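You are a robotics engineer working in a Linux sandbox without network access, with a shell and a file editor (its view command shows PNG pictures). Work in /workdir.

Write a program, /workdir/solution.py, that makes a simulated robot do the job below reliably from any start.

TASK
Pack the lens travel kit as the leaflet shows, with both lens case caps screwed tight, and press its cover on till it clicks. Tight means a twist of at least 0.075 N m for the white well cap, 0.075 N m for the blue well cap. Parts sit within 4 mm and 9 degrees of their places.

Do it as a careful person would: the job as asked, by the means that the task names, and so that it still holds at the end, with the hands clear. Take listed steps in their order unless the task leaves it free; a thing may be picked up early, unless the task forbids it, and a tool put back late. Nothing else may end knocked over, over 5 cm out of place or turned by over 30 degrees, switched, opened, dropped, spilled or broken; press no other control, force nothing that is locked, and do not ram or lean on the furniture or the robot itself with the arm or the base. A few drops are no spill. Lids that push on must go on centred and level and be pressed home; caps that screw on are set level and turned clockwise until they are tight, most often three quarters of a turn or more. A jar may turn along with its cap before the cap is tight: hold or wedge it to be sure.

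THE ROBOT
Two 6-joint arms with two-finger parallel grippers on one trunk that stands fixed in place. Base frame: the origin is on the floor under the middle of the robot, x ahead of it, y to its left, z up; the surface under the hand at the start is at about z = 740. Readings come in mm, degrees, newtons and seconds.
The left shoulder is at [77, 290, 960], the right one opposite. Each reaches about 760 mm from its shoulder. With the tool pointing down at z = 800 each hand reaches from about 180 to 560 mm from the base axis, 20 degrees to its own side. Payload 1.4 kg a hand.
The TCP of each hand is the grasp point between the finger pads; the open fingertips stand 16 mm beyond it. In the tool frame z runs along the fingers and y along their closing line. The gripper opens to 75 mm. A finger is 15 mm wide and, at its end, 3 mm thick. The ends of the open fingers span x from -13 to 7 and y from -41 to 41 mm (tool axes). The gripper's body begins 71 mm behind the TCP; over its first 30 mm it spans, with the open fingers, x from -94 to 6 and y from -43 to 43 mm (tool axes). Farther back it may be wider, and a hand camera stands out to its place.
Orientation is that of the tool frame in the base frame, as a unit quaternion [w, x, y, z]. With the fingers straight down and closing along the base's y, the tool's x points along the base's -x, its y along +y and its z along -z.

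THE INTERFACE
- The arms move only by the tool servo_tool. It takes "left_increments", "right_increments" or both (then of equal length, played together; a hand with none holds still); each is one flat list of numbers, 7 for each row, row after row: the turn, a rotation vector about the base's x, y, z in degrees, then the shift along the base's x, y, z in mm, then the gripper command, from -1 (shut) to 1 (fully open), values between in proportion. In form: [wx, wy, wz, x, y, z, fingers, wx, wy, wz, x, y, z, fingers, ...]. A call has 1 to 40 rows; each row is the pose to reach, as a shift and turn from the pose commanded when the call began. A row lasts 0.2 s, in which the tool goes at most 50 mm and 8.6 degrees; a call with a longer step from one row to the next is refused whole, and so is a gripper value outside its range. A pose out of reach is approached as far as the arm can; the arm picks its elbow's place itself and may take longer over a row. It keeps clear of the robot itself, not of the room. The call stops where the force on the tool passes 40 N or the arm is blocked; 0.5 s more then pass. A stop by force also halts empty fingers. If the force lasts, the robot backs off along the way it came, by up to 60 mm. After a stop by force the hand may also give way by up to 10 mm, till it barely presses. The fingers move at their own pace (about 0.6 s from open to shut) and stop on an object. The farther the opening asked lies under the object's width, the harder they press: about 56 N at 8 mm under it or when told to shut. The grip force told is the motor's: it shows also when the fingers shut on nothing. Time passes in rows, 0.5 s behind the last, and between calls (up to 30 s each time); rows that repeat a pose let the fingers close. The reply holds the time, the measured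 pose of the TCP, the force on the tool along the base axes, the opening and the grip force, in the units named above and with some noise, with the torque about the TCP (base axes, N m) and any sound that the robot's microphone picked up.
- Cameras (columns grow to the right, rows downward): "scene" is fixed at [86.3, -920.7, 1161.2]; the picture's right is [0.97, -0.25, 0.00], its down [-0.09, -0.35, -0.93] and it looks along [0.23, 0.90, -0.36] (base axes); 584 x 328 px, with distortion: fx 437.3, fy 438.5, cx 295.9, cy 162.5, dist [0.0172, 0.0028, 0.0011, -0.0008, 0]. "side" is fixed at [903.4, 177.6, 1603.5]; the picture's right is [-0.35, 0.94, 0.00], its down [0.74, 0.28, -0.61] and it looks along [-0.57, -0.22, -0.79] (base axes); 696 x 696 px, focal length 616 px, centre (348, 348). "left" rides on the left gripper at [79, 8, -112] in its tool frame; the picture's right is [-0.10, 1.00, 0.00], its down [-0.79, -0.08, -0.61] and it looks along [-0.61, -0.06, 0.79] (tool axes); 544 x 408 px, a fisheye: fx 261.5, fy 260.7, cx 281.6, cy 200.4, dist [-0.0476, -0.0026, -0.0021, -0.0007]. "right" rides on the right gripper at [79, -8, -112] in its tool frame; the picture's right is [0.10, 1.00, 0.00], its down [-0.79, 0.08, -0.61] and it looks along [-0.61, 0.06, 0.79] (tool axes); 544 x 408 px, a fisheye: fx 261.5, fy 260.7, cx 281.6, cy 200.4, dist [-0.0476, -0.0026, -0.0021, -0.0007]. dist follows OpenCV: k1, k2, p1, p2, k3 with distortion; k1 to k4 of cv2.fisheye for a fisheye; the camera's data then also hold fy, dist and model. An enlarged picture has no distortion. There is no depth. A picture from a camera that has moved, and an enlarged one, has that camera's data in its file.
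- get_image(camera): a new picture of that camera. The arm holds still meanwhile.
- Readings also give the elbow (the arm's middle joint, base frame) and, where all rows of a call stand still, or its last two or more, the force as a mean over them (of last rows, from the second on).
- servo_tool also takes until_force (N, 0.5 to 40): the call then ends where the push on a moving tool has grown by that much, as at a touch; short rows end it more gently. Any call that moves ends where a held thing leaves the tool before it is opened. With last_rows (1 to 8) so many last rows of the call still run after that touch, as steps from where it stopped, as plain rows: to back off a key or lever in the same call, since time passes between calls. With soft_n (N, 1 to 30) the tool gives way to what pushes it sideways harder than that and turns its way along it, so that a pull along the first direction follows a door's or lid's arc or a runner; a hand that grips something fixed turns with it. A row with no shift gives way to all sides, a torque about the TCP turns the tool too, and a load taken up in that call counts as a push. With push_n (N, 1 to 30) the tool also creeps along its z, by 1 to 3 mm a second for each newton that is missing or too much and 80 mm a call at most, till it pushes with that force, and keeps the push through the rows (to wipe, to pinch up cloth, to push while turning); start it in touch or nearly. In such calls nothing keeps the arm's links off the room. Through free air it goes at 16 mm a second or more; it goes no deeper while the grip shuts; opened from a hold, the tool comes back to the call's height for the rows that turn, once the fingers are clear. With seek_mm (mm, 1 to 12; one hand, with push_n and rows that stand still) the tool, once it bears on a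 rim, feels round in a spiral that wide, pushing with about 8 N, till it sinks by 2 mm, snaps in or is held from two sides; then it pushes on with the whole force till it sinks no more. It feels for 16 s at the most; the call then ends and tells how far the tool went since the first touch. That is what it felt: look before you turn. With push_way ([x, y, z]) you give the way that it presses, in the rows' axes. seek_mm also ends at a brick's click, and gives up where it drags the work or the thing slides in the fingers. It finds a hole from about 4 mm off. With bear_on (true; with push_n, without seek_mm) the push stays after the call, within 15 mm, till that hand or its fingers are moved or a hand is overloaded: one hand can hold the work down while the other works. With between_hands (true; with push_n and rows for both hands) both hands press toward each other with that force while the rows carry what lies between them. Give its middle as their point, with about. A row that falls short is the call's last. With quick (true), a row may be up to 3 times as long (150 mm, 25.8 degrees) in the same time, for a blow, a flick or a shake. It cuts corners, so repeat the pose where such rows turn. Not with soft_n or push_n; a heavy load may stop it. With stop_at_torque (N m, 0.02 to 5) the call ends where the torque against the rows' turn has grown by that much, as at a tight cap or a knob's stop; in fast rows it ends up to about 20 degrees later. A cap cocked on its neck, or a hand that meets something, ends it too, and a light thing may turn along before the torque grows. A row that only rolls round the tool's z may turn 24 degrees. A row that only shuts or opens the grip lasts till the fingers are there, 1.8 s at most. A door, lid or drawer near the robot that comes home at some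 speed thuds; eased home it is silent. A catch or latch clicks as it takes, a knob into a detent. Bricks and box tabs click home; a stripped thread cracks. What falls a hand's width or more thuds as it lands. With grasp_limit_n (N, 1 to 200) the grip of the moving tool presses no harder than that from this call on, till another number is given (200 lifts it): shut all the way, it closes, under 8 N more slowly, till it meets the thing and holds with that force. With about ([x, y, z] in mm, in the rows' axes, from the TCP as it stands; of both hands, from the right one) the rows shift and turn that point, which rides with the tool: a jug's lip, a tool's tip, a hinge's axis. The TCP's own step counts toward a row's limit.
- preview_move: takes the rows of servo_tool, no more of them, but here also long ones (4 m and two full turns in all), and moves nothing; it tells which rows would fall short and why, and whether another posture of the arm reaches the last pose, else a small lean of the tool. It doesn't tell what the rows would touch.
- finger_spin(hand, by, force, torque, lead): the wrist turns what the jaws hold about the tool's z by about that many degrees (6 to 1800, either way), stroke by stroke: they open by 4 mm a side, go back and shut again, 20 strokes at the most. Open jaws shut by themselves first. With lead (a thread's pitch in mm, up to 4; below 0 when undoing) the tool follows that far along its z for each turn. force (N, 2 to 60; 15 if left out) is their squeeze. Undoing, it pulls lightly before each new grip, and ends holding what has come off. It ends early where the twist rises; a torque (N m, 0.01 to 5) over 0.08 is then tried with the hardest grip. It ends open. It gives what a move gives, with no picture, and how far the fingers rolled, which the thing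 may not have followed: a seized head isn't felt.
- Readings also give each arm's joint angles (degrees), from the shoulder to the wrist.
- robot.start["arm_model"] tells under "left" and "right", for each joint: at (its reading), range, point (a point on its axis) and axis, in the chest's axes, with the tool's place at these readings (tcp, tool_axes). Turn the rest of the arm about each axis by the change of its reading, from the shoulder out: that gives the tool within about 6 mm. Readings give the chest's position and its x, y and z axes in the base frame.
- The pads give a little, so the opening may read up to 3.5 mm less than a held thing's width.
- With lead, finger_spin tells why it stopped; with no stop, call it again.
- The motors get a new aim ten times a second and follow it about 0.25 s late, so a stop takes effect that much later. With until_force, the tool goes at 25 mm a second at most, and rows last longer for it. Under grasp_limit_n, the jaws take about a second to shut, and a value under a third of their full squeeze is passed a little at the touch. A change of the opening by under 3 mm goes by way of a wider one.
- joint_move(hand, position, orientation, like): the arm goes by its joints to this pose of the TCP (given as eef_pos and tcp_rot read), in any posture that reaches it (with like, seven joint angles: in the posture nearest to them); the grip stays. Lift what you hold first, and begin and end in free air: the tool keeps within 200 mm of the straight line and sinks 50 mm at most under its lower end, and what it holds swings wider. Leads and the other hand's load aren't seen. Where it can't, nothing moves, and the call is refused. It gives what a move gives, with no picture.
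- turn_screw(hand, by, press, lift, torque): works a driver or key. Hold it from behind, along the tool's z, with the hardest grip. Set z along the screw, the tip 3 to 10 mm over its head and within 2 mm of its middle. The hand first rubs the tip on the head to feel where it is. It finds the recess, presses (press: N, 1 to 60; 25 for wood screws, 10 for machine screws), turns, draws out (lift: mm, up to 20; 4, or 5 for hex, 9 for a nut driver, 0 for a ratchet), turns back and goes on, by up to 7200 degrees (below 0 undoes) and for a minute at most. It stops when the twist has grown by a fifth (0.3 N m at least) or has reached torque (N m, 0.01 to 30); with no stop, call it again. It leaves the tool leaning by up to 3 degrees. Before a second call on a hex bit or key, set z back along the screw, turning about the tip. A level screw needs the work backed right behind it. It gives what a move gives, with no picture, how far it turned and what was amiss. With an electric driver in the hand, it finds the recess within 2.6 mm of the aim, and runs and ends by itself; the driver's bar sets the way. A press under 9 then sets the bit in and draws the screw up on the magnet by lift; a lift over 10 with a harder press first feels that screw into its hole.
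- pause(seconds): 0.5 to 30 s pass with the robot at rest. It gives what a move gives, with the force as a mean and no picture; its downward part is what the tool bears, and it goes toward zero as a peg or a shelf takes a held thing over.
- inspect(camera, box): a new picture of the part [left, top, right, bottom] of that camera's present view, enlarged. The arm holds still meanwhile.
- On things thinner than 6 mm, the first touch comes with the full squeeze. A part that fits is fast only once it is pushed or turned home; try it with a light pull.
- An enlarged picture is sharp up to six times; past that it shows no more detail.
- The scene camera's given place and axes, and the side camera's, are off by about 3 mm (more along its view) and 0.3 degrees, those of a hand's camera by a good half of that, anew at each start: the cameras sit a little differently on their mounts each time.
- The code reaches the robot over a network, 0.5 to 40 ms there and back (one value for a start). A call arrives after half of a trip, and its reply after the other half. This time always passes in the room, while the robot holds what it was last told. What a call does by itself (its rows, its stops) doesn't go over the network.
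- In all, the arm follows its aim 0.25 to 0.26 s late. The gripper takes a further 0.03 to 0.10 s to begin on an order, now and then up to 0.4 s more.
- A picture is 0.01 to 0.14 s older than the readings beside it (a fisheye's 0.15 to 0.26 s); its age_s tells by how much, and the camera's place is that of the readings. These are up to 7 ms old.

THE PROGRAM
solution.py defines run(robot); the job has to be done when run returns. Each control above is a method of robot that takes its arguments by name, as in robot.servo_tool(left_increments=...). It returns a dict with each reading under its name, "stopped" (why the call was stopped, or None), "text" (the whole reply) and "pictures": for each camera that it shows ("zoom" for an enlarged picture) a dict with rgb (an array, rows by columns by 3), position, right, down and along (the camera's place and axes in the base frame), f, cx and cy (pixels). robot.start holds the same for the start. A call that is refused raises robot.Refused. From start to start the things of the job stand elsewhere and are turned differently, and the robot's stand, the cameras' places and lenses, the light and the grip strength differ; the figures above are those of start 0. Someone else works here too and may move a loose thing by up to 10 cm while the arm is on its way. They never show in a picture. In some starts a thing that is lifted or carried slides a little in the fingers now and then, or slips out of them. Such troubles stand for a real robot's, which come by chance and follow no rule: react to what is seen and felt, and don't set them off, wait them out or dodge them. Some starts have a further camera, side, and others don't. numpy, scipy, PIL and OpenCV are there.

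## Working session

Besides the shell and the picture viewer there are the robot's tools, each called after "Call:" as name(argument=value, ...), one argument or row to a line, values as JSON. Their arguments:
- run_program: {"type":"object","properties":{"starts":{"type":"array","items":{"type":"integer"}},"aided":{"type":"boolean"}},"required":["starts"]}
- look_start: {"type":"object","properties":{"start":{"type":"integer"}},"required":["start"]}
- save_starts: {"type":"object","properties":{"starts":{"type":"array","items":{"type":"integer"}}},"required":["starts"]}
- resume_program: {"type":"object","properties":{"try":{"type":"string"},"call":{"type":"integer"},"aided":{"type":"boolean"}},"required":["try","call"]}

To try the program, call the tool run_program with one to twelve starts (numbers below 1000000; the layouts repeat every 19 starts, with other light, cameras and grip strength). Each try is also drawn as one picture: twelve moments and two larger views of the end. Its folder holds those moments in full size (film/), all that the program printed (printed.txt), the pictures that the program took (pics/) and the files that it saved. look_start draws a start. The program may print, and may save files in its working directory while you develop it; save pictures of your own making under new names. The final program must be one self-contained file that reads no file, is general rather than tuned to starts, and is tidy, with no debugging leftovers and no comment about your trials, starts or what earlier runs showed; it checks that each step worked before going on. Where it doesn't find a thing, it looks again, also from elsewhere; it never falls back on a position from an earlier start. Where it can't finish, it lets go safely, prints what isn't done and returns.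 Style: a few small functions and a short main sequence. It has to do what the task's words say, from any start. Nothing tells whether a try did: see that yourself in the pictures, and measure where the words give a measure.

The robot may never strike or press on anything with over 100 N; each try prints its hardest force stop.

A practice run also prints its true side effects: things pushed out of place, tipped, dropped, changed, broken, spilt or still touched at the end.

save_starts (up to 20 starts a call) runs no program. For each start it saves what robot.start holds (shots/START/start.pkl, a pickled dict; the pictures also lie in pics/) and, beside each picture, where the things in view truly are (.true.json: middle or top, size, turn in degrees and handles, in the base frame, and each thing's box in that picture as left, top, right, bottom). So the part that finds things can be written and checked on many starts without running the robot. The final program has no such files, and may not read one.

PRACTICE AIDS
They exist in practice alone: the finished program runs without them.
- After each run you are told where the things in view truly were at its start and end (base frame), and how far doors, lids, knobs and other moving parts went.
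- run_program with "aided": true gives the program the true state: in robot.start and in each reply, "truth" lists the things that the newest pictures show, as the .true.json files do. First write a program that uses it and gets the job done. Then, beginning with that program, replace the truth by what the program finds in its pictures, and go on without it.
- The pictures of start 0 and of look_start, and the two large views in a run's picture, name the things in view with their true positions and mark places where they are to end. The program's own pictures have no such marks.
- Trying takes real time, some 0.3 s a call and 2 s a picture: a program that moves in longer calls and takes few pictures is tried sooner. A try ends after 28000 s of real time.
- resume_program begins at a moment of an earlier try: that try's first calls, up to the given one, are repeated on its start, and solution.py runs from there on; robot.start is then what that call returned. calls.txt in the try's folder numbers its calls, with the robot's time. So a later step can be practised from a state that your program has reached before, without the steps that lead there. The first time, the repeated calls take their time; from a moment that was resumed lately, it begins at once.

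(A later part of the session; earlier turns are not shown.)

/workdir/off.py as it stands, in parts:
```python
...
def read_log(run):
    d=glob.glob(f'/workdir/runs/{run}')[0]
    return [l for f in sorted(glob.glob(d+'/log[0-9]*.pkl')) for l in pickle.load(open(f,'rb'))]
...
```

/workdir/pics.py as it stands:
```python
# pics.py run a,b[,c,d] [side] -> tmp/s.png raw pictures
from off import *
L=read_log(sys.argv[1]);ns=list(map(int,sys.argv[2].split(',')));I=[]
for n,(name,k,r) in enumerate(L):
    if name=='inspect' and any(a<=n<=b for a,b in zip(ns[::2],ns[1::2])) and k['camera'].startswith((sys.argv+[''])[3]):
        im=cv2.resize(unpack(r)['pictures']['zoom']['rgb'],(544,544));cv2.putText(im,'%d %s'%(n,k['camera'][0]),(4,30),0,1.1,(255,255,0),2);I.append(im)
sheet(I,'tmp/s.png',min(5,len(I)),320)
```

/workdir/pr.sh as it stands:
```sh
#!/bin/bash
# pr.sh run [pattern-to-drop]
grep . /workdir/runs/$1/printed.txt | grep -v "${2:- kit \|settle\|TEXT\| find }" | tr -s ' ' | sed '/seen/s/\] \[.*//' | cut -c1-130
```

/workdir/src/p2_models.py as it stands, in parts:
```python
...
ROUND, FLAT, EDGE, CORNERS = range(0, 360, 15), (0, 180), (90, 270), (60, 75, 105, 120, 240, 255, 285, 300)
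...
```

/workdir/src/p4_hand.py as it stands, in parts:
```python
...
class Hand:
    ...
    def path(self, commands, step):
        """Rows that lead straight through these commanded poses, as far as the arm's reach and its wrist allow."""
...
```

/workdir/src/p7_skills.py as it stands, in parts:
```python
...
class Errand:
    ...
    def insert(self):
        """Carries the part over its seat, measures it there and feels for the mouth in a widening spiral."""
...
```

```bash
cd /workdir; cat > su.py <<'E'
# su.py runs : one line per run part: pecks, low scores, troubles
import sys,glob,re
for d in sorted(x for r in sys.argv[1:] for x in glob.glob(f'/workdir/runs/{r}')):
    L=[l.strip() for l in open(d+'/printed.txt') if l.strip()];out=[];cur=None
    def flush():
        if cur: out.append(cur['h']+('' if cur['p']==1 else ' P%d'%cur['p'])+''.join(' '+x for x in cur['x']))
    for l in L:
        w=l.split()
        if l.startswith('=='):
            flush();m=re.match(r'== (\D+) (\d+) (\w)\w+ cost (\S+) width (\d+) tilt (\d+)',l);n=m[1].split()
            cur=dict(h='%s@%s%s%s'%(n[0][:3]+(n[1][0] if len(n)>1 else ''),m[2],m[3],m[6])+(' c'+m[4] if float(m[4])>12 else '')+' HOP'*('HOP' in l),p=0,x=[])
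            continue
        X=cur['x'] if cur else out
        if w[0]=='peck': cur['p']+=1
        elif w[0]=='twist': X.append('%s%s:%s%s'%(w[1][0],w[3],w[5],'T'*(w[6]=='True')))
        elif w[0] in('pre','seen') and float(w[1])<.55: X.append(w[0]+w[1])
        elif w[0]=='kit' and (float(w[2])<.6 or int(w[3])<90): X.append('k'+w[1][0]+'!')
        elif w[0]=='TEXT' and 'torque grew' not in l: X.append('<%s %s>'%(w[1],l.split('[',1)[1][1:46]))
        elif w[0] in('The','Stopped:','GIVEUP','Traceback','NOTE'): X.append('{%s}'%l[:70])
        elif l.startswith('find tray'): X.append('ROUND(%s)'%w[2])
    flush();print(d.split('/')[-1],' | '.join(out))
E
python3 su.py '023*'
```

```text
023_start0 ROUND(0.84) | lenc@80r0 | whic@110r5 P4 seen0.53 r6:179 r5:91T r4:0T | bluc@195r20 r1:197 r1:74T r0:0T | blub@268l25 | blub@300l20 | blub@334l20 | blub@366l15 | purb@401l15 | purb@435l10 | purb@471l10 | purb@504l10 | mir@537r5 P2 | wip@571r0 | twet@604r0 | wan@634r5 | solb@665r15 P2 | salb@700r0 | cleb@733r0 | drob@763r15 | cov@793l10 <820 heard: snap']> {The kit is packed and its cover has clicked on.}
023_start1 ROUND(0.81) | lenc@79r0 | whic@109r15 c24.0 seen0.51 seen0.52 r1:185 r1:86T r1:0T | bluc@180r5 pre0.53 r6:187 r6:83T r5:0T | blub@248l10 | blub@281l0 | blub@313l0 | blub@344l5 | purb@374l10 | purb@405l5 | purb@438l10 | purb@470l5 | mir@503r0 | wip@536r0 | twet@569r0 | wan@599r5 | solb@630r35 | salb@662r5 P2 | cleb@696r5 | drob@728r10 | cov@760l15 P2 <788 heard: snap']> {The kit is packed and its cover has clicked on.}
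023_start12 ROUND(0.90) | lenc@81r0 P3 | whic@116r45 r5:160T r6:109T r5:-1T | bluc@192r5 P0 pre0.39 {The blue cap: it is not where it was.} ROUND(0.94) | bluc@239r5 r15:187 r16:84T r15:-0T | blub@315r45 P15 {The blue blister: it would not go in.} ROUND(0.85) | blub@429r40 P15 {The blue blister: it would not go in.} ROUND(0.90) | blub@547l25 P15 seen0.50 seen0.43 seen0.41 seen0.50 seen0.51 {The blue blister: it would not go in.} ROUND(0.73) | blub@676l20 P15 seen0.39 seen0.43 seen0.41 seen0.41 seen0.50 {The blue blister: it would not go in.} ROUND(0.74) ROUND(0.87) ROUND(0.91) {GIVEUP the blue blister is not in sight} {Stopped: too many rounds. Not done: blue blister, blue blister, blue b}
023_start2 ROUND(0.85) | lenc@78r0 pre0.54 | whic@109r40 r0:179 r1:90T r1:0T | bluc@185r0 r6:197 r5:73T r4:-0T | blub@255l10 | blub@288l10 | blub@319l5 | blub@349l10 | purb@380l15 | purb@411l15 | purb@445l10 | purb@476l5 | mir@507r5 | wip@544r0 | twet@577r15 | wan@608r0 | solb@640r35 | salb@672r10 | cleb@703r50 P2 pre0.53 | drob@736r15 | cov@770l25 <796 heard: snap']> {The kit is packed and its cover has clicked on.}
```

```bash
cd /workdir; ./pr.sh 023_start12 'settle\|TEXT\| find \| kit ' | awk '/== blue blister 315/{c=20} /== blue blister 547/{c=14} /== blue cap 192/{c=5} /== lens case/{c=13} c-->0' | cut -c1-120
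```

```text
== lens case 81 right cost 1.1 width 26 tilt 0 z 25 [ 548.03 -488.51 740.28] 
 flown [ 0.36 -0.18 0.28 0.8 0.04 -0.02]
 pre 0.65 1.00 [-0.02 0.01 0.77 0.6 0.1 0.82] z 741.1
 pre 0.74 1.00 [ 0.02 -0.12 -1.04 0.27 -0.5 -0.35] z 740.7
 gap 24.4 60.7
 flown [ 0.13 -0.09 -0.23 -0.7 -0.3 0.42]
 seen 0.78 [271
 seen 0.86 [273, 178
 peck [-1 -1] [0. 0.] [ 0.17 0.4 0.23 -1.84 -0.66 4.5 ]
 peck [-1 -1] [-0.19 -0.78] [ 0.17 0.17 0.19 -1.63 -0.49 3.6 ]
 peck [-1 -1] [0.95 0.62] [ 0.16 -0.06 0.16 -0.04 -0.09 -0.49]
 home [ 0.05 0.06 0.19 -0.17 -0.47 -0.53]
 seen 0.81 [343, 232
== blue cap 192 right cost 4.9 width 32 tilt 5 z 19 [372.56 12.22 741.79] 
 flown [-0.29 -0.11 -0.69 -0.93 0.81 -4.85]
 pre 0.83 0.92 [ 0.02 -0.01 0. 0.18 0.94 -0.1 ] z 741.7
 pre 0.39 0.00 [ 0.03 -0.03 0. 0.01 -0.01 -0.03] z 741.7
The blue cap: it is not where it was.
== blue blister 315 right cost 3.5 width 7 tilt 45 z 45 [464.79 171.59 745.85] 
 flown [ 0.28 0.27 -0.76 2.13 -2.54 -1.24]
 pre 0.93 0.99 [ 0.01 -0.29 -0.13 -0.37 -1.88 -0.17] z 745.7
 pre 0.93 0.99 [-0.07 -0.09 -0.09 0.14 -0.33 0.38] z 746.1
 gap 6.1 60.1
 flown [ 0.14 1.17 -0.06 -2.55 0.29 -6.97]
 seen 0.88 [74
 seen 0.68 [73, 84
 peck [ 0 -1] [0. 0.] [-0.14 0.77 -0.04 -3.33 -0.52 14.11]
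 peck [ 0 -1] [-0.19 -0.78] [ 0.06 0.77 -0.36 -2.34 0.34 13.81]
 peck [ 0 -1] [0.95 0.62] [-0.11 1.22 0.08 -3.5 -0.57 14.48]
 seen 0.87 [73, 83
 peck [ 0 -1] [0. 0.] [-0.13 0.55 -0.3 -1.37 -0.29 12.14]
 peck [ 0 -1] [ 0.97 -1.28] [ 0.06 0.78 -0.25 -1.56 -0.51 11.96]
 peck [ 0 -1] [0.18 1.78] [-0.34 1.01 -0.04 -4.02 -0.59 14.18]
 seen 0.82 [73, 84
 peck [ 0 -1] [0. 0.] [ 0.12 1.1 -0.38 -3.23 1.69 14.15]
 peck [ 0 -1] [ 2.12 -0.07] [ 0.03 0.79 0.01 -0.86 -1.22 11.15]
 peck [ 0 -1] [-1.6 1.6] [ 0.39 2.09 0.26 -10.64 2.34 15.98]
 seen 0.83 [73, 86
== blue blister 547 left cost 4.9 width 28 tilt 25 z 44 [451.34 346.4 746.02] 
 flown [-0.08 0.21 0.3 -1.51 -0.86 -0.65]
 pre 0.61 0.59 [-0.02 0.06 -0.02 0.38 -0.44 -0.43] z 745.6
 pre 0.62 0.55 [ 0.04 0.11 0.21 -0.35 0.24 0.22] z 745.8
 gap 27.0 59.5
 flown [ 1.27 2.47 0.28 -3.36 1.82 -17.49]
 flown [-0.73 -1.89 -0.14 3.16 -1.34 12.51]
 flown [-0.39 -1.01 -0.15 1.61 -0.63 6.81]
 seen 0.75 [81
 seen 0.50 [81, 48
 peck [ 0 -1] [0. 0.] [ 1.86 -0.22 -0.33 1.26 7.45 23.47]
 peck [ 0 -1] [-0.23 -0.77] [ 1.9 -0.35 -0.26 1.07 6.94 23.67]
 peck [ 0 -1] [0.97 0.58] [ 2.02 -0.3 -0.27 1.47 8.79 24.39]
 seen 0.43 [82, 46
```

```bash
cd /workdir && python3 pics.py 023_start12 328,348
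```

```text
(no output)
```

View /workdir/tmp/s.png

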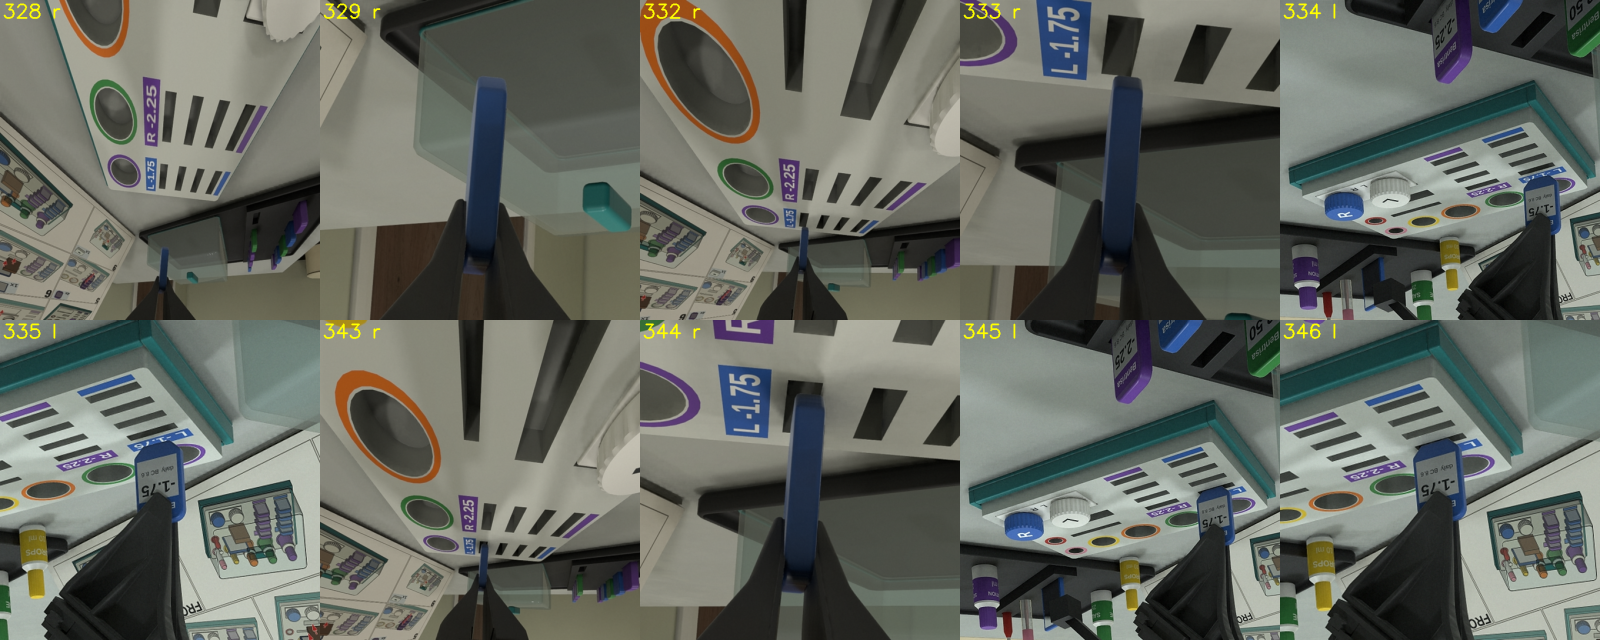

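```bash
cd /workdir && cat > lg.py <<'E'
# lg.py run a b : readings of calls a..b
from off import *
np.set_printoptions(precision=1,suppress=True,linewidth=200)
L=read_log(sys.argv[1]);side='left'
for n in range(max(1,int(sys.argv[2])-20),int(sys.argv[3])+1):
    c,k,r=L[n]
    if c=='servo_tool': side='left' if 'left_increments' in k else 'right'
    if n<int(sys.argv[2]) or c=='inspect': continue
    print(n,c[:5],r['time'],side[0],len(k.get(side+'_increments',[]))//7,np.array(k.get(side+'_increments',[0]*7)[-4:-1]),np.array(r[side+'_eef_pos']),'F',np.array(r[side+'_force']).round(),'gap',r[side+'_finger_gap'],np.array(r[side+'_joint angles']).round() if 'j' in sys.argv else '',r.get('heard') or '',(r.get('stopped') or '')[:50])
E
python3 lg.py 023_start12 557 568 j; python3 pics.py 023_start12 193,200
```

```text
557 servo 942.4 l 4 [ 0.7 -1.  27.3] [442.4 339.6 805.8] F [-1. -1. -1.] gap 27.0 [ -6.  26.   0. 114.  18.  88.  -3.]  
558 servo 945.3 l 11 [ 117.5 -287.2   90.8] [558.6  54.7 890.6] F [-2.  1. -0.] gap 27.0 [26. 66.  0. 24. 68. 88. -2.]  
559 pause 946.3 l 0 [0 0 0] [560.2  54.4 885.8] F [11. -4.  1.] gap 27.0 [26. 66.  0. 24. 68. 88. -2.]  
560 pause 947.3 l 0 [0 0 0] [558.9  54.9 883.8] F [11. -6.  0.] gap 27.0 [26. 66.  0. 24. 68. 88. -2.]  
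561 pause 948.3 l 0 [0 0 0] [558.9  54.9 883.9] F [10. -5.  1.] gap 27.0 [26. 66.  0. 24. 68. 88. -2.]  
562 servo 949.2 l 2 [ 3.3 -1.9 17.5] [565.4  51.  914.8] F [ 3. -1. -0.] gap 27.0 [26. 60.  0. 30. 63. 88. -3.]  
563 pause 950.2 l 0 [0 0 0] [565.3  51.8 913.8] F [-9.  4. -3.] gap 27.0 [26. 60.  0. 30. 63. 88. -3.]  
564 pause 951.2 l 0 [0 0 0] [565.4  51.7 913.9] F [-8.  4. -4.] gap 27.0 [26. 60.  0. 30. 63. 88. -3.]  
565 servo 952.1 l 2 [ -3.    1.6 -12.5] [564.1  53.1 907.5] F [-12.   5.  -2.] gap 27.0 [26. 62.  0. 29. 64. 88. -2.]  
566 pause 953.2 l 0 [0 0 0] [564.   52.7 908.2] F [-1. -1.  1.] gap 27.0 [26. 62.  0. 29. 64. 88. -2.]  
```

View /workdir/tmp/s.png

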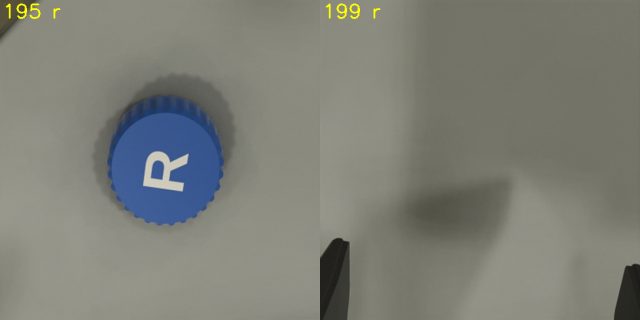

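```bash
cd /workdir && cat > q.py <<'E'
import re,glob,numpy as np
np.set_printoptions(precision=1,suppress=True,linewidth=200)
num=lambda l:[float(x) for x in re.findall(r'-?\d+\.\d*',l[l.rindex('['):])]
A=[];B=[];H={};S=[];W=[]
for f in sorted(glob.glob('runs/023_start*/printed.txt')):
    t=0;name=''
    for l in open(f):
        w=l.split()
        if not w: continue
        if w[0]=='==': name=w[2] if not w[2].isdigit() else w[1]
        if '12' in f and name=='blister': break
        if w[0]=='twist': t='True' in l;W.append(num(l))
        if w[0]=='flown': (A if t else B).append(num(l));t=0
        if w[0]=='home': H.setdefault(name,[]).append(num(l))
        if w[0]=='settle': S.append(num(l))
print(np.array(A));print('other',np.mean(B,0),np.std(B,0),np.abs(B).max(0))
for k,v in H.items(): print(k,len(v),np.mean(v,0),np.std(v,0))
print('settle',len(S),np.mean(S,0),np.std(S,0),np.abs(S).max(0));print('twist',np.mean(W,0),np.std(W,0),np.abs(W).max(0))
E
python3 q.py; python3 - <<'E'
import sys;sys.path.insert(0,'/workdir')
from off import *
np.set_printoptions(precision=2,suppress=True,linewidth=200)
for run in('023_start1','023_start12'):
  L=read_log(run)
  for n,(c,k,r) in enumerate(L):
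    if 'stop_at_torque' in k: print(n,len(k['right_increments'])//7,(r['stopped'] or '')[:14],'before',L[n-1][2]['right_ft_torque'][2],'after',r['right_ft_torque'],r['right_force'])
E
```

```text
[[-0.7  0.3 -1.1 -0.7 -2.7 -8.2]
 [-0.3 -0.1 -0.6 -2.   2.4 -4.4]
 [-0.8  0.4 -1.3 -0.4 -2.2 -6.5]
 [ 0.5  0.4 -0.7 -2.3 -1.6 -3. ]
 [-0.3 -0.2 -1.3  0.9 -1.9 -3.7]
 [-0.3  0.2 -0.8 -0.1  1.2  0.3]
 [-0.5  0.1 -1.8  0.8 -1.3 -2.6]
 [ 0.3  0.1 -0.9  0.5  1.2 -1.2]
 [-0.2  0.3 -0.7 -0.6 -3.1 -7.3]
 [-0.5  0.1 -1.2  0.1 -1.3 -7. ]
 [-0.3 -0.1 -0.7 -0.9  0.8 -4.8]
 [-0.7 -0.2 -1.3 -2.2  0.5 -4.9]
 [-0.3  0.3 -1.3 -0.1 -1.7 -5.6]
 [-0.5 -0.1 -0.8 -1.4  1.  -4.2]
 [-0.5  0.3 -1.2 -0.6 -1.2 -5.8]
 [ 0.8  0.6 -0.6 -0.3  0.  -3.7]]
other [ 0.  -0.  -0.  -0.1  0.2 -0.4] [0.4 0.4 0.3 1.4 1.4 2.3] [1.1 1.3 0.9 4.5 4.4 6.2]
case 4 [ 0.1  0.1  0.1 -0.6 -0.3 -0.3] [0.4 0.2 0.1 1.  0.6 0.4]
cap 8 [ 0.1 -0.1 -0.2 -0.3  0.5  1.6] [0.2 0.2 0.3 0.6 0.7 0.4]
blister 24 [ 0.2  0.1 -0.   0.5  0.1 -0.1] [0.3 0.2 0.1 0.8 1.1 0.5]
mirror 3 [-0.1 -0.5 -0.5  1.  -0.8 -1.2] [0.1 0.4 0.  0.8 0.5 1.2]
wipes 3 [ 0.  -0.2  0.1  0.4  0.5 -0.2] [0.1 0.4 0.  1.1 0.5 0.5]
tube 3 [ 0.   0.  -0.  -0.7  0.2  0.2] [0.3 0.1 0.2 1.1 0.9 1.8]
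wand 3 [-0.   0.1 -0.  -0.  -0.2 -1.3] [0.1 0.2 0.2 0.8 0.4 0.1]
bottle 12 [ 0.  -0.1 -0.   0.1  0.1 -0.7] [0.3 0.2 0.2 0.8 0.7 0.4]
cover 3 [ 0.   0.2 -0.1 -1.2  0.8 -0.1] [0.  0.4 0.1 0.1 0.7 0.6]
settle 172 [ 0.  -0.1  0.9] [0.9 0.8 1.4] [2.9 2.5 3.2]
twist [ 0.1 -0.4 -1.4] [1.2 1.3 1.9] [2.5 3.7 6. ]
146 40  before 0.0 after [0.15, -0.06, 0.04] [-1.5, 0.1, 9.3]
147 35  before 0.04 after [-0.08, 0.02, 0.09] [4.7, 3.3, 7.3]
159 40 stopped in row before -0.01 after [-0.01, 0.08, 0.12] [1.8, 0.1, 0.1]
172 40 stopped in row before 0.09 after [-0.1, 0.01, 0.11] [1.3, 0.8, 0.9]
215 40  before 0.04 after [0.2, 0.02, 0.09] [4.9, 1.6, 9.0]
216 36  before 0.09 after [-0.02, -0.1, 0.02] [-0.3, -0.7, 8.8]
228 40 stopped in row before 0.0 after [0.03, 0.03, 0.05] [1.1, 0.5, -1.0]
240 40 stopped in row before 0.08 after [-0.14, 0.05, 0.07] [-0.6, 1.2, -0.1]
153 40  before 0.02 after [0.13, -0.03, 0.01] [4.9, 2.7, 9.1]
154 37 stopped in row before 0.01 after [0.03, -0.01, 0.02] [-3.1, -2.8, 0.5]
170 40  before -0.03 after [-0.04, 0.02, 0.09] [0.3, 0.7, 9.8]
171 37 stopped in row before 0.09 after [-0.01, 0.06, 0.08] [4.6, 1.5, 0.5]
183 40 stopped in row before 0.04 after [-0.01, 0.02, 0.06] [4.7, 2.7, 0.2]
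279 40  before -0.01 after [-0.04, 0.04, 0.03] [1.7, 0.3, 10.3]
280 36  before 0.03 after [-0.05, 0.0, 0.02] [-2.8, -0.6, 8.8]
293 40 stopped in row before 0.02 after [-0.05, -0.02, 0.06] [0.7, 1.5, -0.3]
306 40 stopped in row before 0.05 after [-0.04, 0.06, 0.05] [-0.7, 0.1, -0.4]
```

```bash
cd /workdir && ls && wc -l src/*.py && cat build.sh && cat src/p1_geom.py src/p2_models.py
```

```text
__pycache__
a1.py
a2.py
a3.py
a4.py
a5.py
bak
build.sh
dev.py
dv.py
e1.py
e10.py
e11.py
e2.py
e3.py
e4.py
e5.py
e6.py
e7.py
e8.py
e9.py
ed.py
exp_common.py
grab.py
hl.py
kv.py
lg.py
lib0.py
lst.py
mont.py
off.py
pics
pics.py
pk.py
pr.sh
q.py
rec.py
res.py
rp.py
runs
shots
smoke.py
solution.py
src
start0
su.py
sv.py
sync.py
t1.py
t10.py
t11.py
t2.py
t3.py
t4.py
t5.py
t6.py
t7.py
t8.py
t9.py
tmp
tw.py
vis0.py
  123 src/p1_geom.py
  130 src/p2_models.py
  249 src/p3_vision.py
  228 src/p4_hand.py
  164 src/p5_bench.py
  107 src/p6_plan.py
  207 src/p7_skills.py
   40 src/p8_main.py
 1248 total
#!/bin/bash
# build.sh files... -> development build; build.sh -> final
cd /workdir
if [ -n "$1" ]; then cat src/p[0-9]_*.py "$@" > solution.py; else cat src/p[0-9]_*.py | grep -v '#D$' > solution.py; fi
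python3 -m py_compile solution.py
"""Packs the lens travel kit. Lengths are in mm, angles in degrees, poses are 4 x 4 matrices."""
import collections
import itertools
import math

import cv2
import numpy as np
from scipy.linalg import block_diag
from scipy.spatial.transform import Rotation


class Trouble(Exception):
    """A step did not work out."""


# ---------------------------------------------------------------- geometry

def pose(R=np.eye(3), t=(0, 0, 0)):
    T = np.eye(4)
    T[:3, :3], T[:3, 3] = R, t
    return T


def shift(x=0, y=0, z=0):
    return pose(t=(x, y, z))


def turn(x=0, y=0, z=0):
    return pose(cv2.Rodrigues(np.radians([float(x), float(y), float(z)]))[0])


def inv(T):
    return pose(T[:3, :3].T, -T[:3, :3].T @ T[:3, 3])


def rotvec(T):
    return np.degrees(Rotation.from_matrix(T[:3, :3]).as_rotvec())


def apply(T, points):
    return np.asarray(points, float) @ T[:3, :3].T + T[:3, 3]


def norm(v):
    return np.linalg.norm(v, axis=-1)


def unit(v):
    return v / (norm(v)[..., None] + 1e-12)


def change(A, B):
    """The turn and the shift, along the outer axes, that lead from pose A to pose B."""
    return np.r_[rotvec(B @ inv(A)), B[:3, 3] - A[:3, 3]]


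def changed(T, d):
    return pose((turn(*d[:3]) @ T)[:3, :3], T[:3, 3] + d[3:])


def bearing(v):
    return math.degrees(math.atan2(v[1], v[0]))


def heading(T):
    return bearing(T[:, 0])


def lean(T):
    return math.degrees(math.acos(np.clip(T[2, 2], -1, 1)))


def ramp(x, zero, one):
    return np.clip((x - zero) / (one - zero), 0, 1)


# ---------------------------------------------------------------- the arms

UPPER_ARM, FOREARM, FOREARM_BEND, WRIST, TOOL = 264.0, 252.24, 13.76, 73.8, np.array([44, 0, 166.5])
JOINT_LOW, JOINT_HIGH = np.array([-120, -40, 19, -86, -80, -117]), np.array([120, 110, 150, 86, 80, 117])
STIFFNESS = np.array([80, 80, 80, 10, 10, 10])  # N m per radian
INWARD_SWING = 68  # Farther in, an arm comes close to the trunk.
DOWN = turn(y=180)


def forward(base, q):
    """The tool's pose at joint angles q, for an arm whose first axis passes through base."""
    a = np.radians([q[1], q[1] + q[2] - FOREARM_BEND, q[1] + q[2] + q[3]])
    links = np.array([UPPER_ARM, FOREARM, WRIST])
    wrist = shift(*base) @ turn(z=q[0]) @ shift(20 + links @ np.sin(a), 0, links @ np.cos(a))
    return wrist @ turn(y=q[1] + q[2] + q[3]) @ turn(x=q[4]) @ turn(z=q[5]) @ shift(*TOOL)


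def joints(base, T):
    """The joint angles for tool pose T; the elbow comes out straight if T is too far."""
    w = T[:3, 3] - T[:3, :3] @ TOOL - base
    swing = math.degrees(math.atan2(w[1], w[0]))
    S = turn(z=-swing) @ T
    pitch = math.atan2(S[0, 2], S[2, 2]) % (2 * math.pi)
    r, z = math.hypot(w[0], w[1]) - 20 - WRIST * math.sin(pitch), w[2] - WRIST * math.cos(pitch)
    bend = math.acos(np.clip((r * r + z * z - UPPER_ARM ** 2 - FOREARM ** 2) / (2 * UPPER_ARM * FOREARM), -1, 1))
    shoulder = math.atan2(r, z) - math.atan2(FOREARM * math.sin(bend), UPPER_ARM + FOREARM * math.cos(bend))
    elbow = bend + math.radians(FOREARM_BEND)
    side, roll = -math.asin(np.clip(S[1, 2], -1, 1)), math.atan2(S[1, 0], S[1, 1])
    return np.r_[swing, np.degrees([shoulder, elbow, pitch - shoulder - elbow, side, roll])]


def leeway(q):
    return min((q - JOINT_LOW).min(), (JOINT_HIGH - q).min())


def true_pose(base, q, play, errors):
    """The tool's pose at the readings q, given the errors of the joints, the stand and the mount, and the sag."""
    upper, fore, wrist, side = np.sin(np.radians([q[1], q[1] + q[2] - FOREARM_BEND, q[1] + q[2] + q[3], q[4]]))
    loads = np.array([-play, wrist + 1.6 * fore + 2.4 * upper, wrist + 1.6 * fore, wrist, -0.73 * side])
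    arm = forward((0, 0, 0), q + errors[:6] + np.r_[loads * errors[18:], 0])
    return shift(*base + errors[9:12]) @ turn(*errors[6:9]) @ arm @ turn(*errors[12:15]) @ shift(*errors[15:18])


ERROR_MEAN = np.r_[np.zeros(7), -0.8, np.zeros(10), 0.11, 0.13, -0.09, 0.6, 1]
ERROR_SPREAD = np.r_[0.4, 0.4, 1, 2.5, 2.5, 1.5, 0.3, 0.4, 0.3, 8, 5, 3, 0.2, 0.2, 1, 2, 1.5, 2.5, 0.02, 0.04, 0.08, 0.2, 0.2]


# ---------------------------------------------------------------- what the things look like

def lathe(*rings, x=0, y=0):
    """Corners of a round solid through rings of (radius, height)."""
    angles = np.linspace(0, 2 * np.pi, 48, endpoint=False)
    return np.array([[x + r * math.cos(a), y + r * math.sin(a), z] for r, z in rings for a in angles])


def block(*levels, x=0, y=0, bevel=0):
    """Corners of a square solid through levels of (width, depth, height)."""
    return np.unique([[x + i * (w / 2 - b), y + j * (d / 2 - bevel + b), z]
                      for w, d, z in levels for i in (-1, 1) for j in (-1, 1) for b in (0, bevel)], axis=0)


def sunk(solids, depth):
    """What shows of painted solids that stand in a hole."""
    return [(np.maximum(corners, [-np.inf, -np.inf, depth]), paint) for corners, paint in solids
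            if corners[:, 2].max() > depth]


TABLE, TRAY, PLATE = 740, 744, 764
KIT_SIZE = np.array([216, 156, 24])
KIT_CORNERS = block((220, 160, -24), (220, 160, 0))
HUES = {'red': 0, 'orange': 22, 'brown': 25, 'yellow': 48, 'green': 130, 'teal': 180, 'blue': 218, 'violet': 265,
        'purple': 275, 'pink': 342}
PAINTS = ['none', 'clear', 'dark', 'white', *HUES]
RINGS = [(-78, 48, 18.2), (-33, 48, 18.2), (12, 48, 18.2), (52, 48, 15.2), (86, 52, 11.1), (86, 16, 10.1)]
COLUMN = [(18, 38, 12), (4, 29, 8), (-16, 29, 8), (-36, 29, 8), (-56, 29, 8), (-66, 30, 6)]
FIELDS = [(x, *field) for x in (-78, -30) for field in COLUMN] + [(42, 16, 51, 6), (30, -10, 37, 13)]
KIT_PRINT = ([(lathe((r, 0), x=x, y=y), 'dark') for x, y, r in RINGS]
             + [(block((w, d, 0), x=x, y=y), 'dark') for x, y, w, d in FIELDS])
KIT_BASE = [(block((215.8, 155.9, -23), (215.8, 155.9, -10.8), bevel=1), 'teal'),
            (block((210, 150, -10), (210, 150, 0)), 'none'), (block((204, 144, 0), bevel=2.3), 'white'), *KIT_PRINT]
FINGER = [(16, -7, 2.5), (1, -22, 4.9), (-14, -37, 8.2), (-29, -53, 14.8), (-54, -97, 24)]


def finger_solids(gap, slack=0):
    """The room that the fingers sweep as they open from gap by slack, from cuts of (z, back edge, thickness)."""
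    return [np.array([[x, side * (gap / 2 + y), z] for z, back, thick in cuts
                      for x in (back, 6) for y in (0, thick + slack / 2)])
            for cuts in zip(FINGER, FINGER[1:]) for side in (-1, 1)]


GRIPPER = [block((100, 86, -54), (100, 86, -101), x=-44), block((60, 60, -101), (60, 60, -240), x=-44),
           block((30, 44, -106), (30, 44, -136), x=87), block((100, 24, -110), (100, 24, -128), x=35)]


def blister(paint):
    return [(block((16, 6, 0), (28, 6.5, 6), (28, 6.5, 42), (26, 6.5, 45), (21, 6, 46), bevel=0.3), paint)]


def bottle(paint, radius=14, label=16, shoulder=44, neck=9.7):
    return [(lathe((radius - 1.5, 0), (radius, 1.5), (radius, label)), 'clear'),
            (lathe((radius, label), (radius, shoulder - 2)), paint),
            (lathe((radius, shoulder - 2), (radius, shoulder), (neck, shoulder + 4)), 'clear'),
            (lathe((neck, shoulder + 4), (neck, shoulder + 24), (neck - 1.3, shoulder + 26)), paint)]


def cap(paint):
    return [(lathe((16.15, 0), (16.15, 10), (15.3, 11)), 'clear' if paint == 'white' else paint),
            (lathe((15.3, 11)), paint)]


CASE = [(block((78.2, 32.4, 7.3)), 'white'), (lathe((12.8, 7.3), (12.8, 17.8), x=-23), 'clear'),
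        (lathe((12.8, 7.3), (12.8, 17.8), x=23), 'blue')]
MIRROR = [(block((44, 4, 0), (50, 5, 4), (50, 5, 63), (48, 4, 64), bevel=0.4), 'blue')]
WIPES = [(block((36, 12, 0), (36, 12, 57), bevel=0.4), 'brown')]
TUBE = [(lathe((6, 0), (7, 1.5), (7, 50)), 'clear'), (lathe((7, 50), (7, 65), (6, 66)), 'pink')]
WAND = [(lathe((5, 0), (6, 1.5), (6, 38), (3.2, 46)), 'red'), (lathe((2.3, 46), (2.3, 51)), 'clear'),
        (lathe((2.3, 51), (5.1, 57)), 'clear')]
HANDLE = [(block((55, 15, 73), (55, 15, 86.4), (50.4, 10.4, 88.7), bevel=2.2), 'teal')]
TRAY_RIM = [(block((318, 238, 0), (318, 238, 10.5), bevel=5), 'dark')]
SHELL = [(block((212, 152, 0), (212, 152, 73)), 'clear')]


ROUND, FLAT, EDGE, CORNERS = range(0, 360, 15), (0, 180), (90, 270), (60, 75, 105, 120, 240, 255, 285, 300)

# A way to hold a part: the fingertips' height, its width there, the bearings of the tool's x, a cost and the place.
Hold = collections.namedtuple('Hold', 'tips width bearings risk x', defaults=(ROUND, 0, 0))


class Part:
    """A thing to pack: its looks, where it is held and where it goes. Its frame stands at its foot.

    core is a point that shows its paint from all sides; seat is its place, from the middle of the kit's top;
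    turns are those it may sit in; snug marks the axes along which it has no bevel to lead it into its seat.
    """

    def __init__(self, name, solids, paint, core, size, seat, holds, turns=(0,), snug=(0, 0), racked=False):
        self.name, self.solids, self.paint, self.core, self.size = name, solids, paint, np.array(core), np.array(size)
        self.seat, self.holds, self.turns, self.snug, self.racked = shift(*seat), holds, turns, np.array(snug), racked
        self.showing, self.pose, self.packed = sunk(solids, 12 * racked), None, False

    def hulls(self, T):
        return [apply(T, corners) for corners, _ in self.showing + SHELL * (self.solids is HANDLE)]


def leaflet_parts():
    """The parts in the leaflet's order."""
    parts = [Part('lens case', CASE, 'blue', (23, 0, 14), (79, 33, 18), (52, -48, -6),
                  [Hold(9, 26, x=-23), Hold(9, 26, x=23)], snug=(1, 1))]
    for paint, x in (('white', 29), ('blue', 75)):
        parts.append(Part(paint + ' cap', cap(paint), paint, (0, 0, 10), (32.5, 32.5, 11), (x, -48, 4),
                          [Hold(2.5, 32.5), Hold(7, 32.5, risk=8)], ROUND))
    for (paint, x), y in itertools.product((('blue', -78), ('purple', -30)), (4, -16, -36, -56)):
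        parts.append(Part(paint + ' blister', blister(paint), paint, (0, 0, 43), (28, 7, 46), (x, y, -17),
                          [Hold(29, 7, FLAT), Hold(27, 28, EDGE, 1)], snug=(0, 1), racked=True))
    parts += [Part('mirror', MIRROR, 'blue', (0, 0, 63), (50, 5, 64), (42, 16, -18),
                   [Hold(45, 5, FLAT), Hold(45, 50, EDGE, 1)], snug=(0, 1), racked=True),
              Part('wipes', WIPES, 'brown', (0, 0, 54), (36, 12, 57), (30, -10, -18),
                   [Hold(39, 12, FLAT), Hold(39, 36, EDGE, 1), Hold(39, 37, CORNERS, 5)], FLAT, snug=(1, 1)),
              Part('tweezers tube', TUBE, 'pink', (0, 0, 59), (14, 14, 66), (86, 52, -18),
                   [Hold(48, 14)], ROUND, racked=True),
              Part('wand', WAND, 'red', (0, 0, 28), (12, 12, 57), (86, 16, -18), [Hold(23, 12)], ROUND, racked=True)]
    for name, paint, x in (('solution', 'violet', -78), ('saline', 'green', -33), ('cleaner', 'orange', 12)):
        parts.append(Part(name + ' bottle', bottle(paint), paint, (0, 0, 61), (28, 28, 70), (x, 48, -18),
                          [Hold(51, 19.5), Hold(60, 19.5, risk=5)], ROUND))
    parts.append(Part('drops bottle', bottle('yellow', 11, 6, 34, 6.6), 'yellow', (0, 0, 52), (22, 22, 60),
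                      (52, 48, -18), [Hold(41, 13.2), Hold(50, 13.2, risk=5)], ROUND))
    parts.append(Part('cover', HANDLE, 'teal', (0, 0, 82), (212, 152, 73), (0, 0, -10),
                      [Hold(75.5, 15, FLAT), Hold(75.5, 55, EDGE, 1)], FLAT))
    return parts


def spare_parts():
    """The things that stay in their rack."""
    return [Part('green blister', blister('green'), 'green', (0, 0, 43), (28, 7, 46), (0, 0, 0), [], racked=True)
            for _ in range(2)]
```

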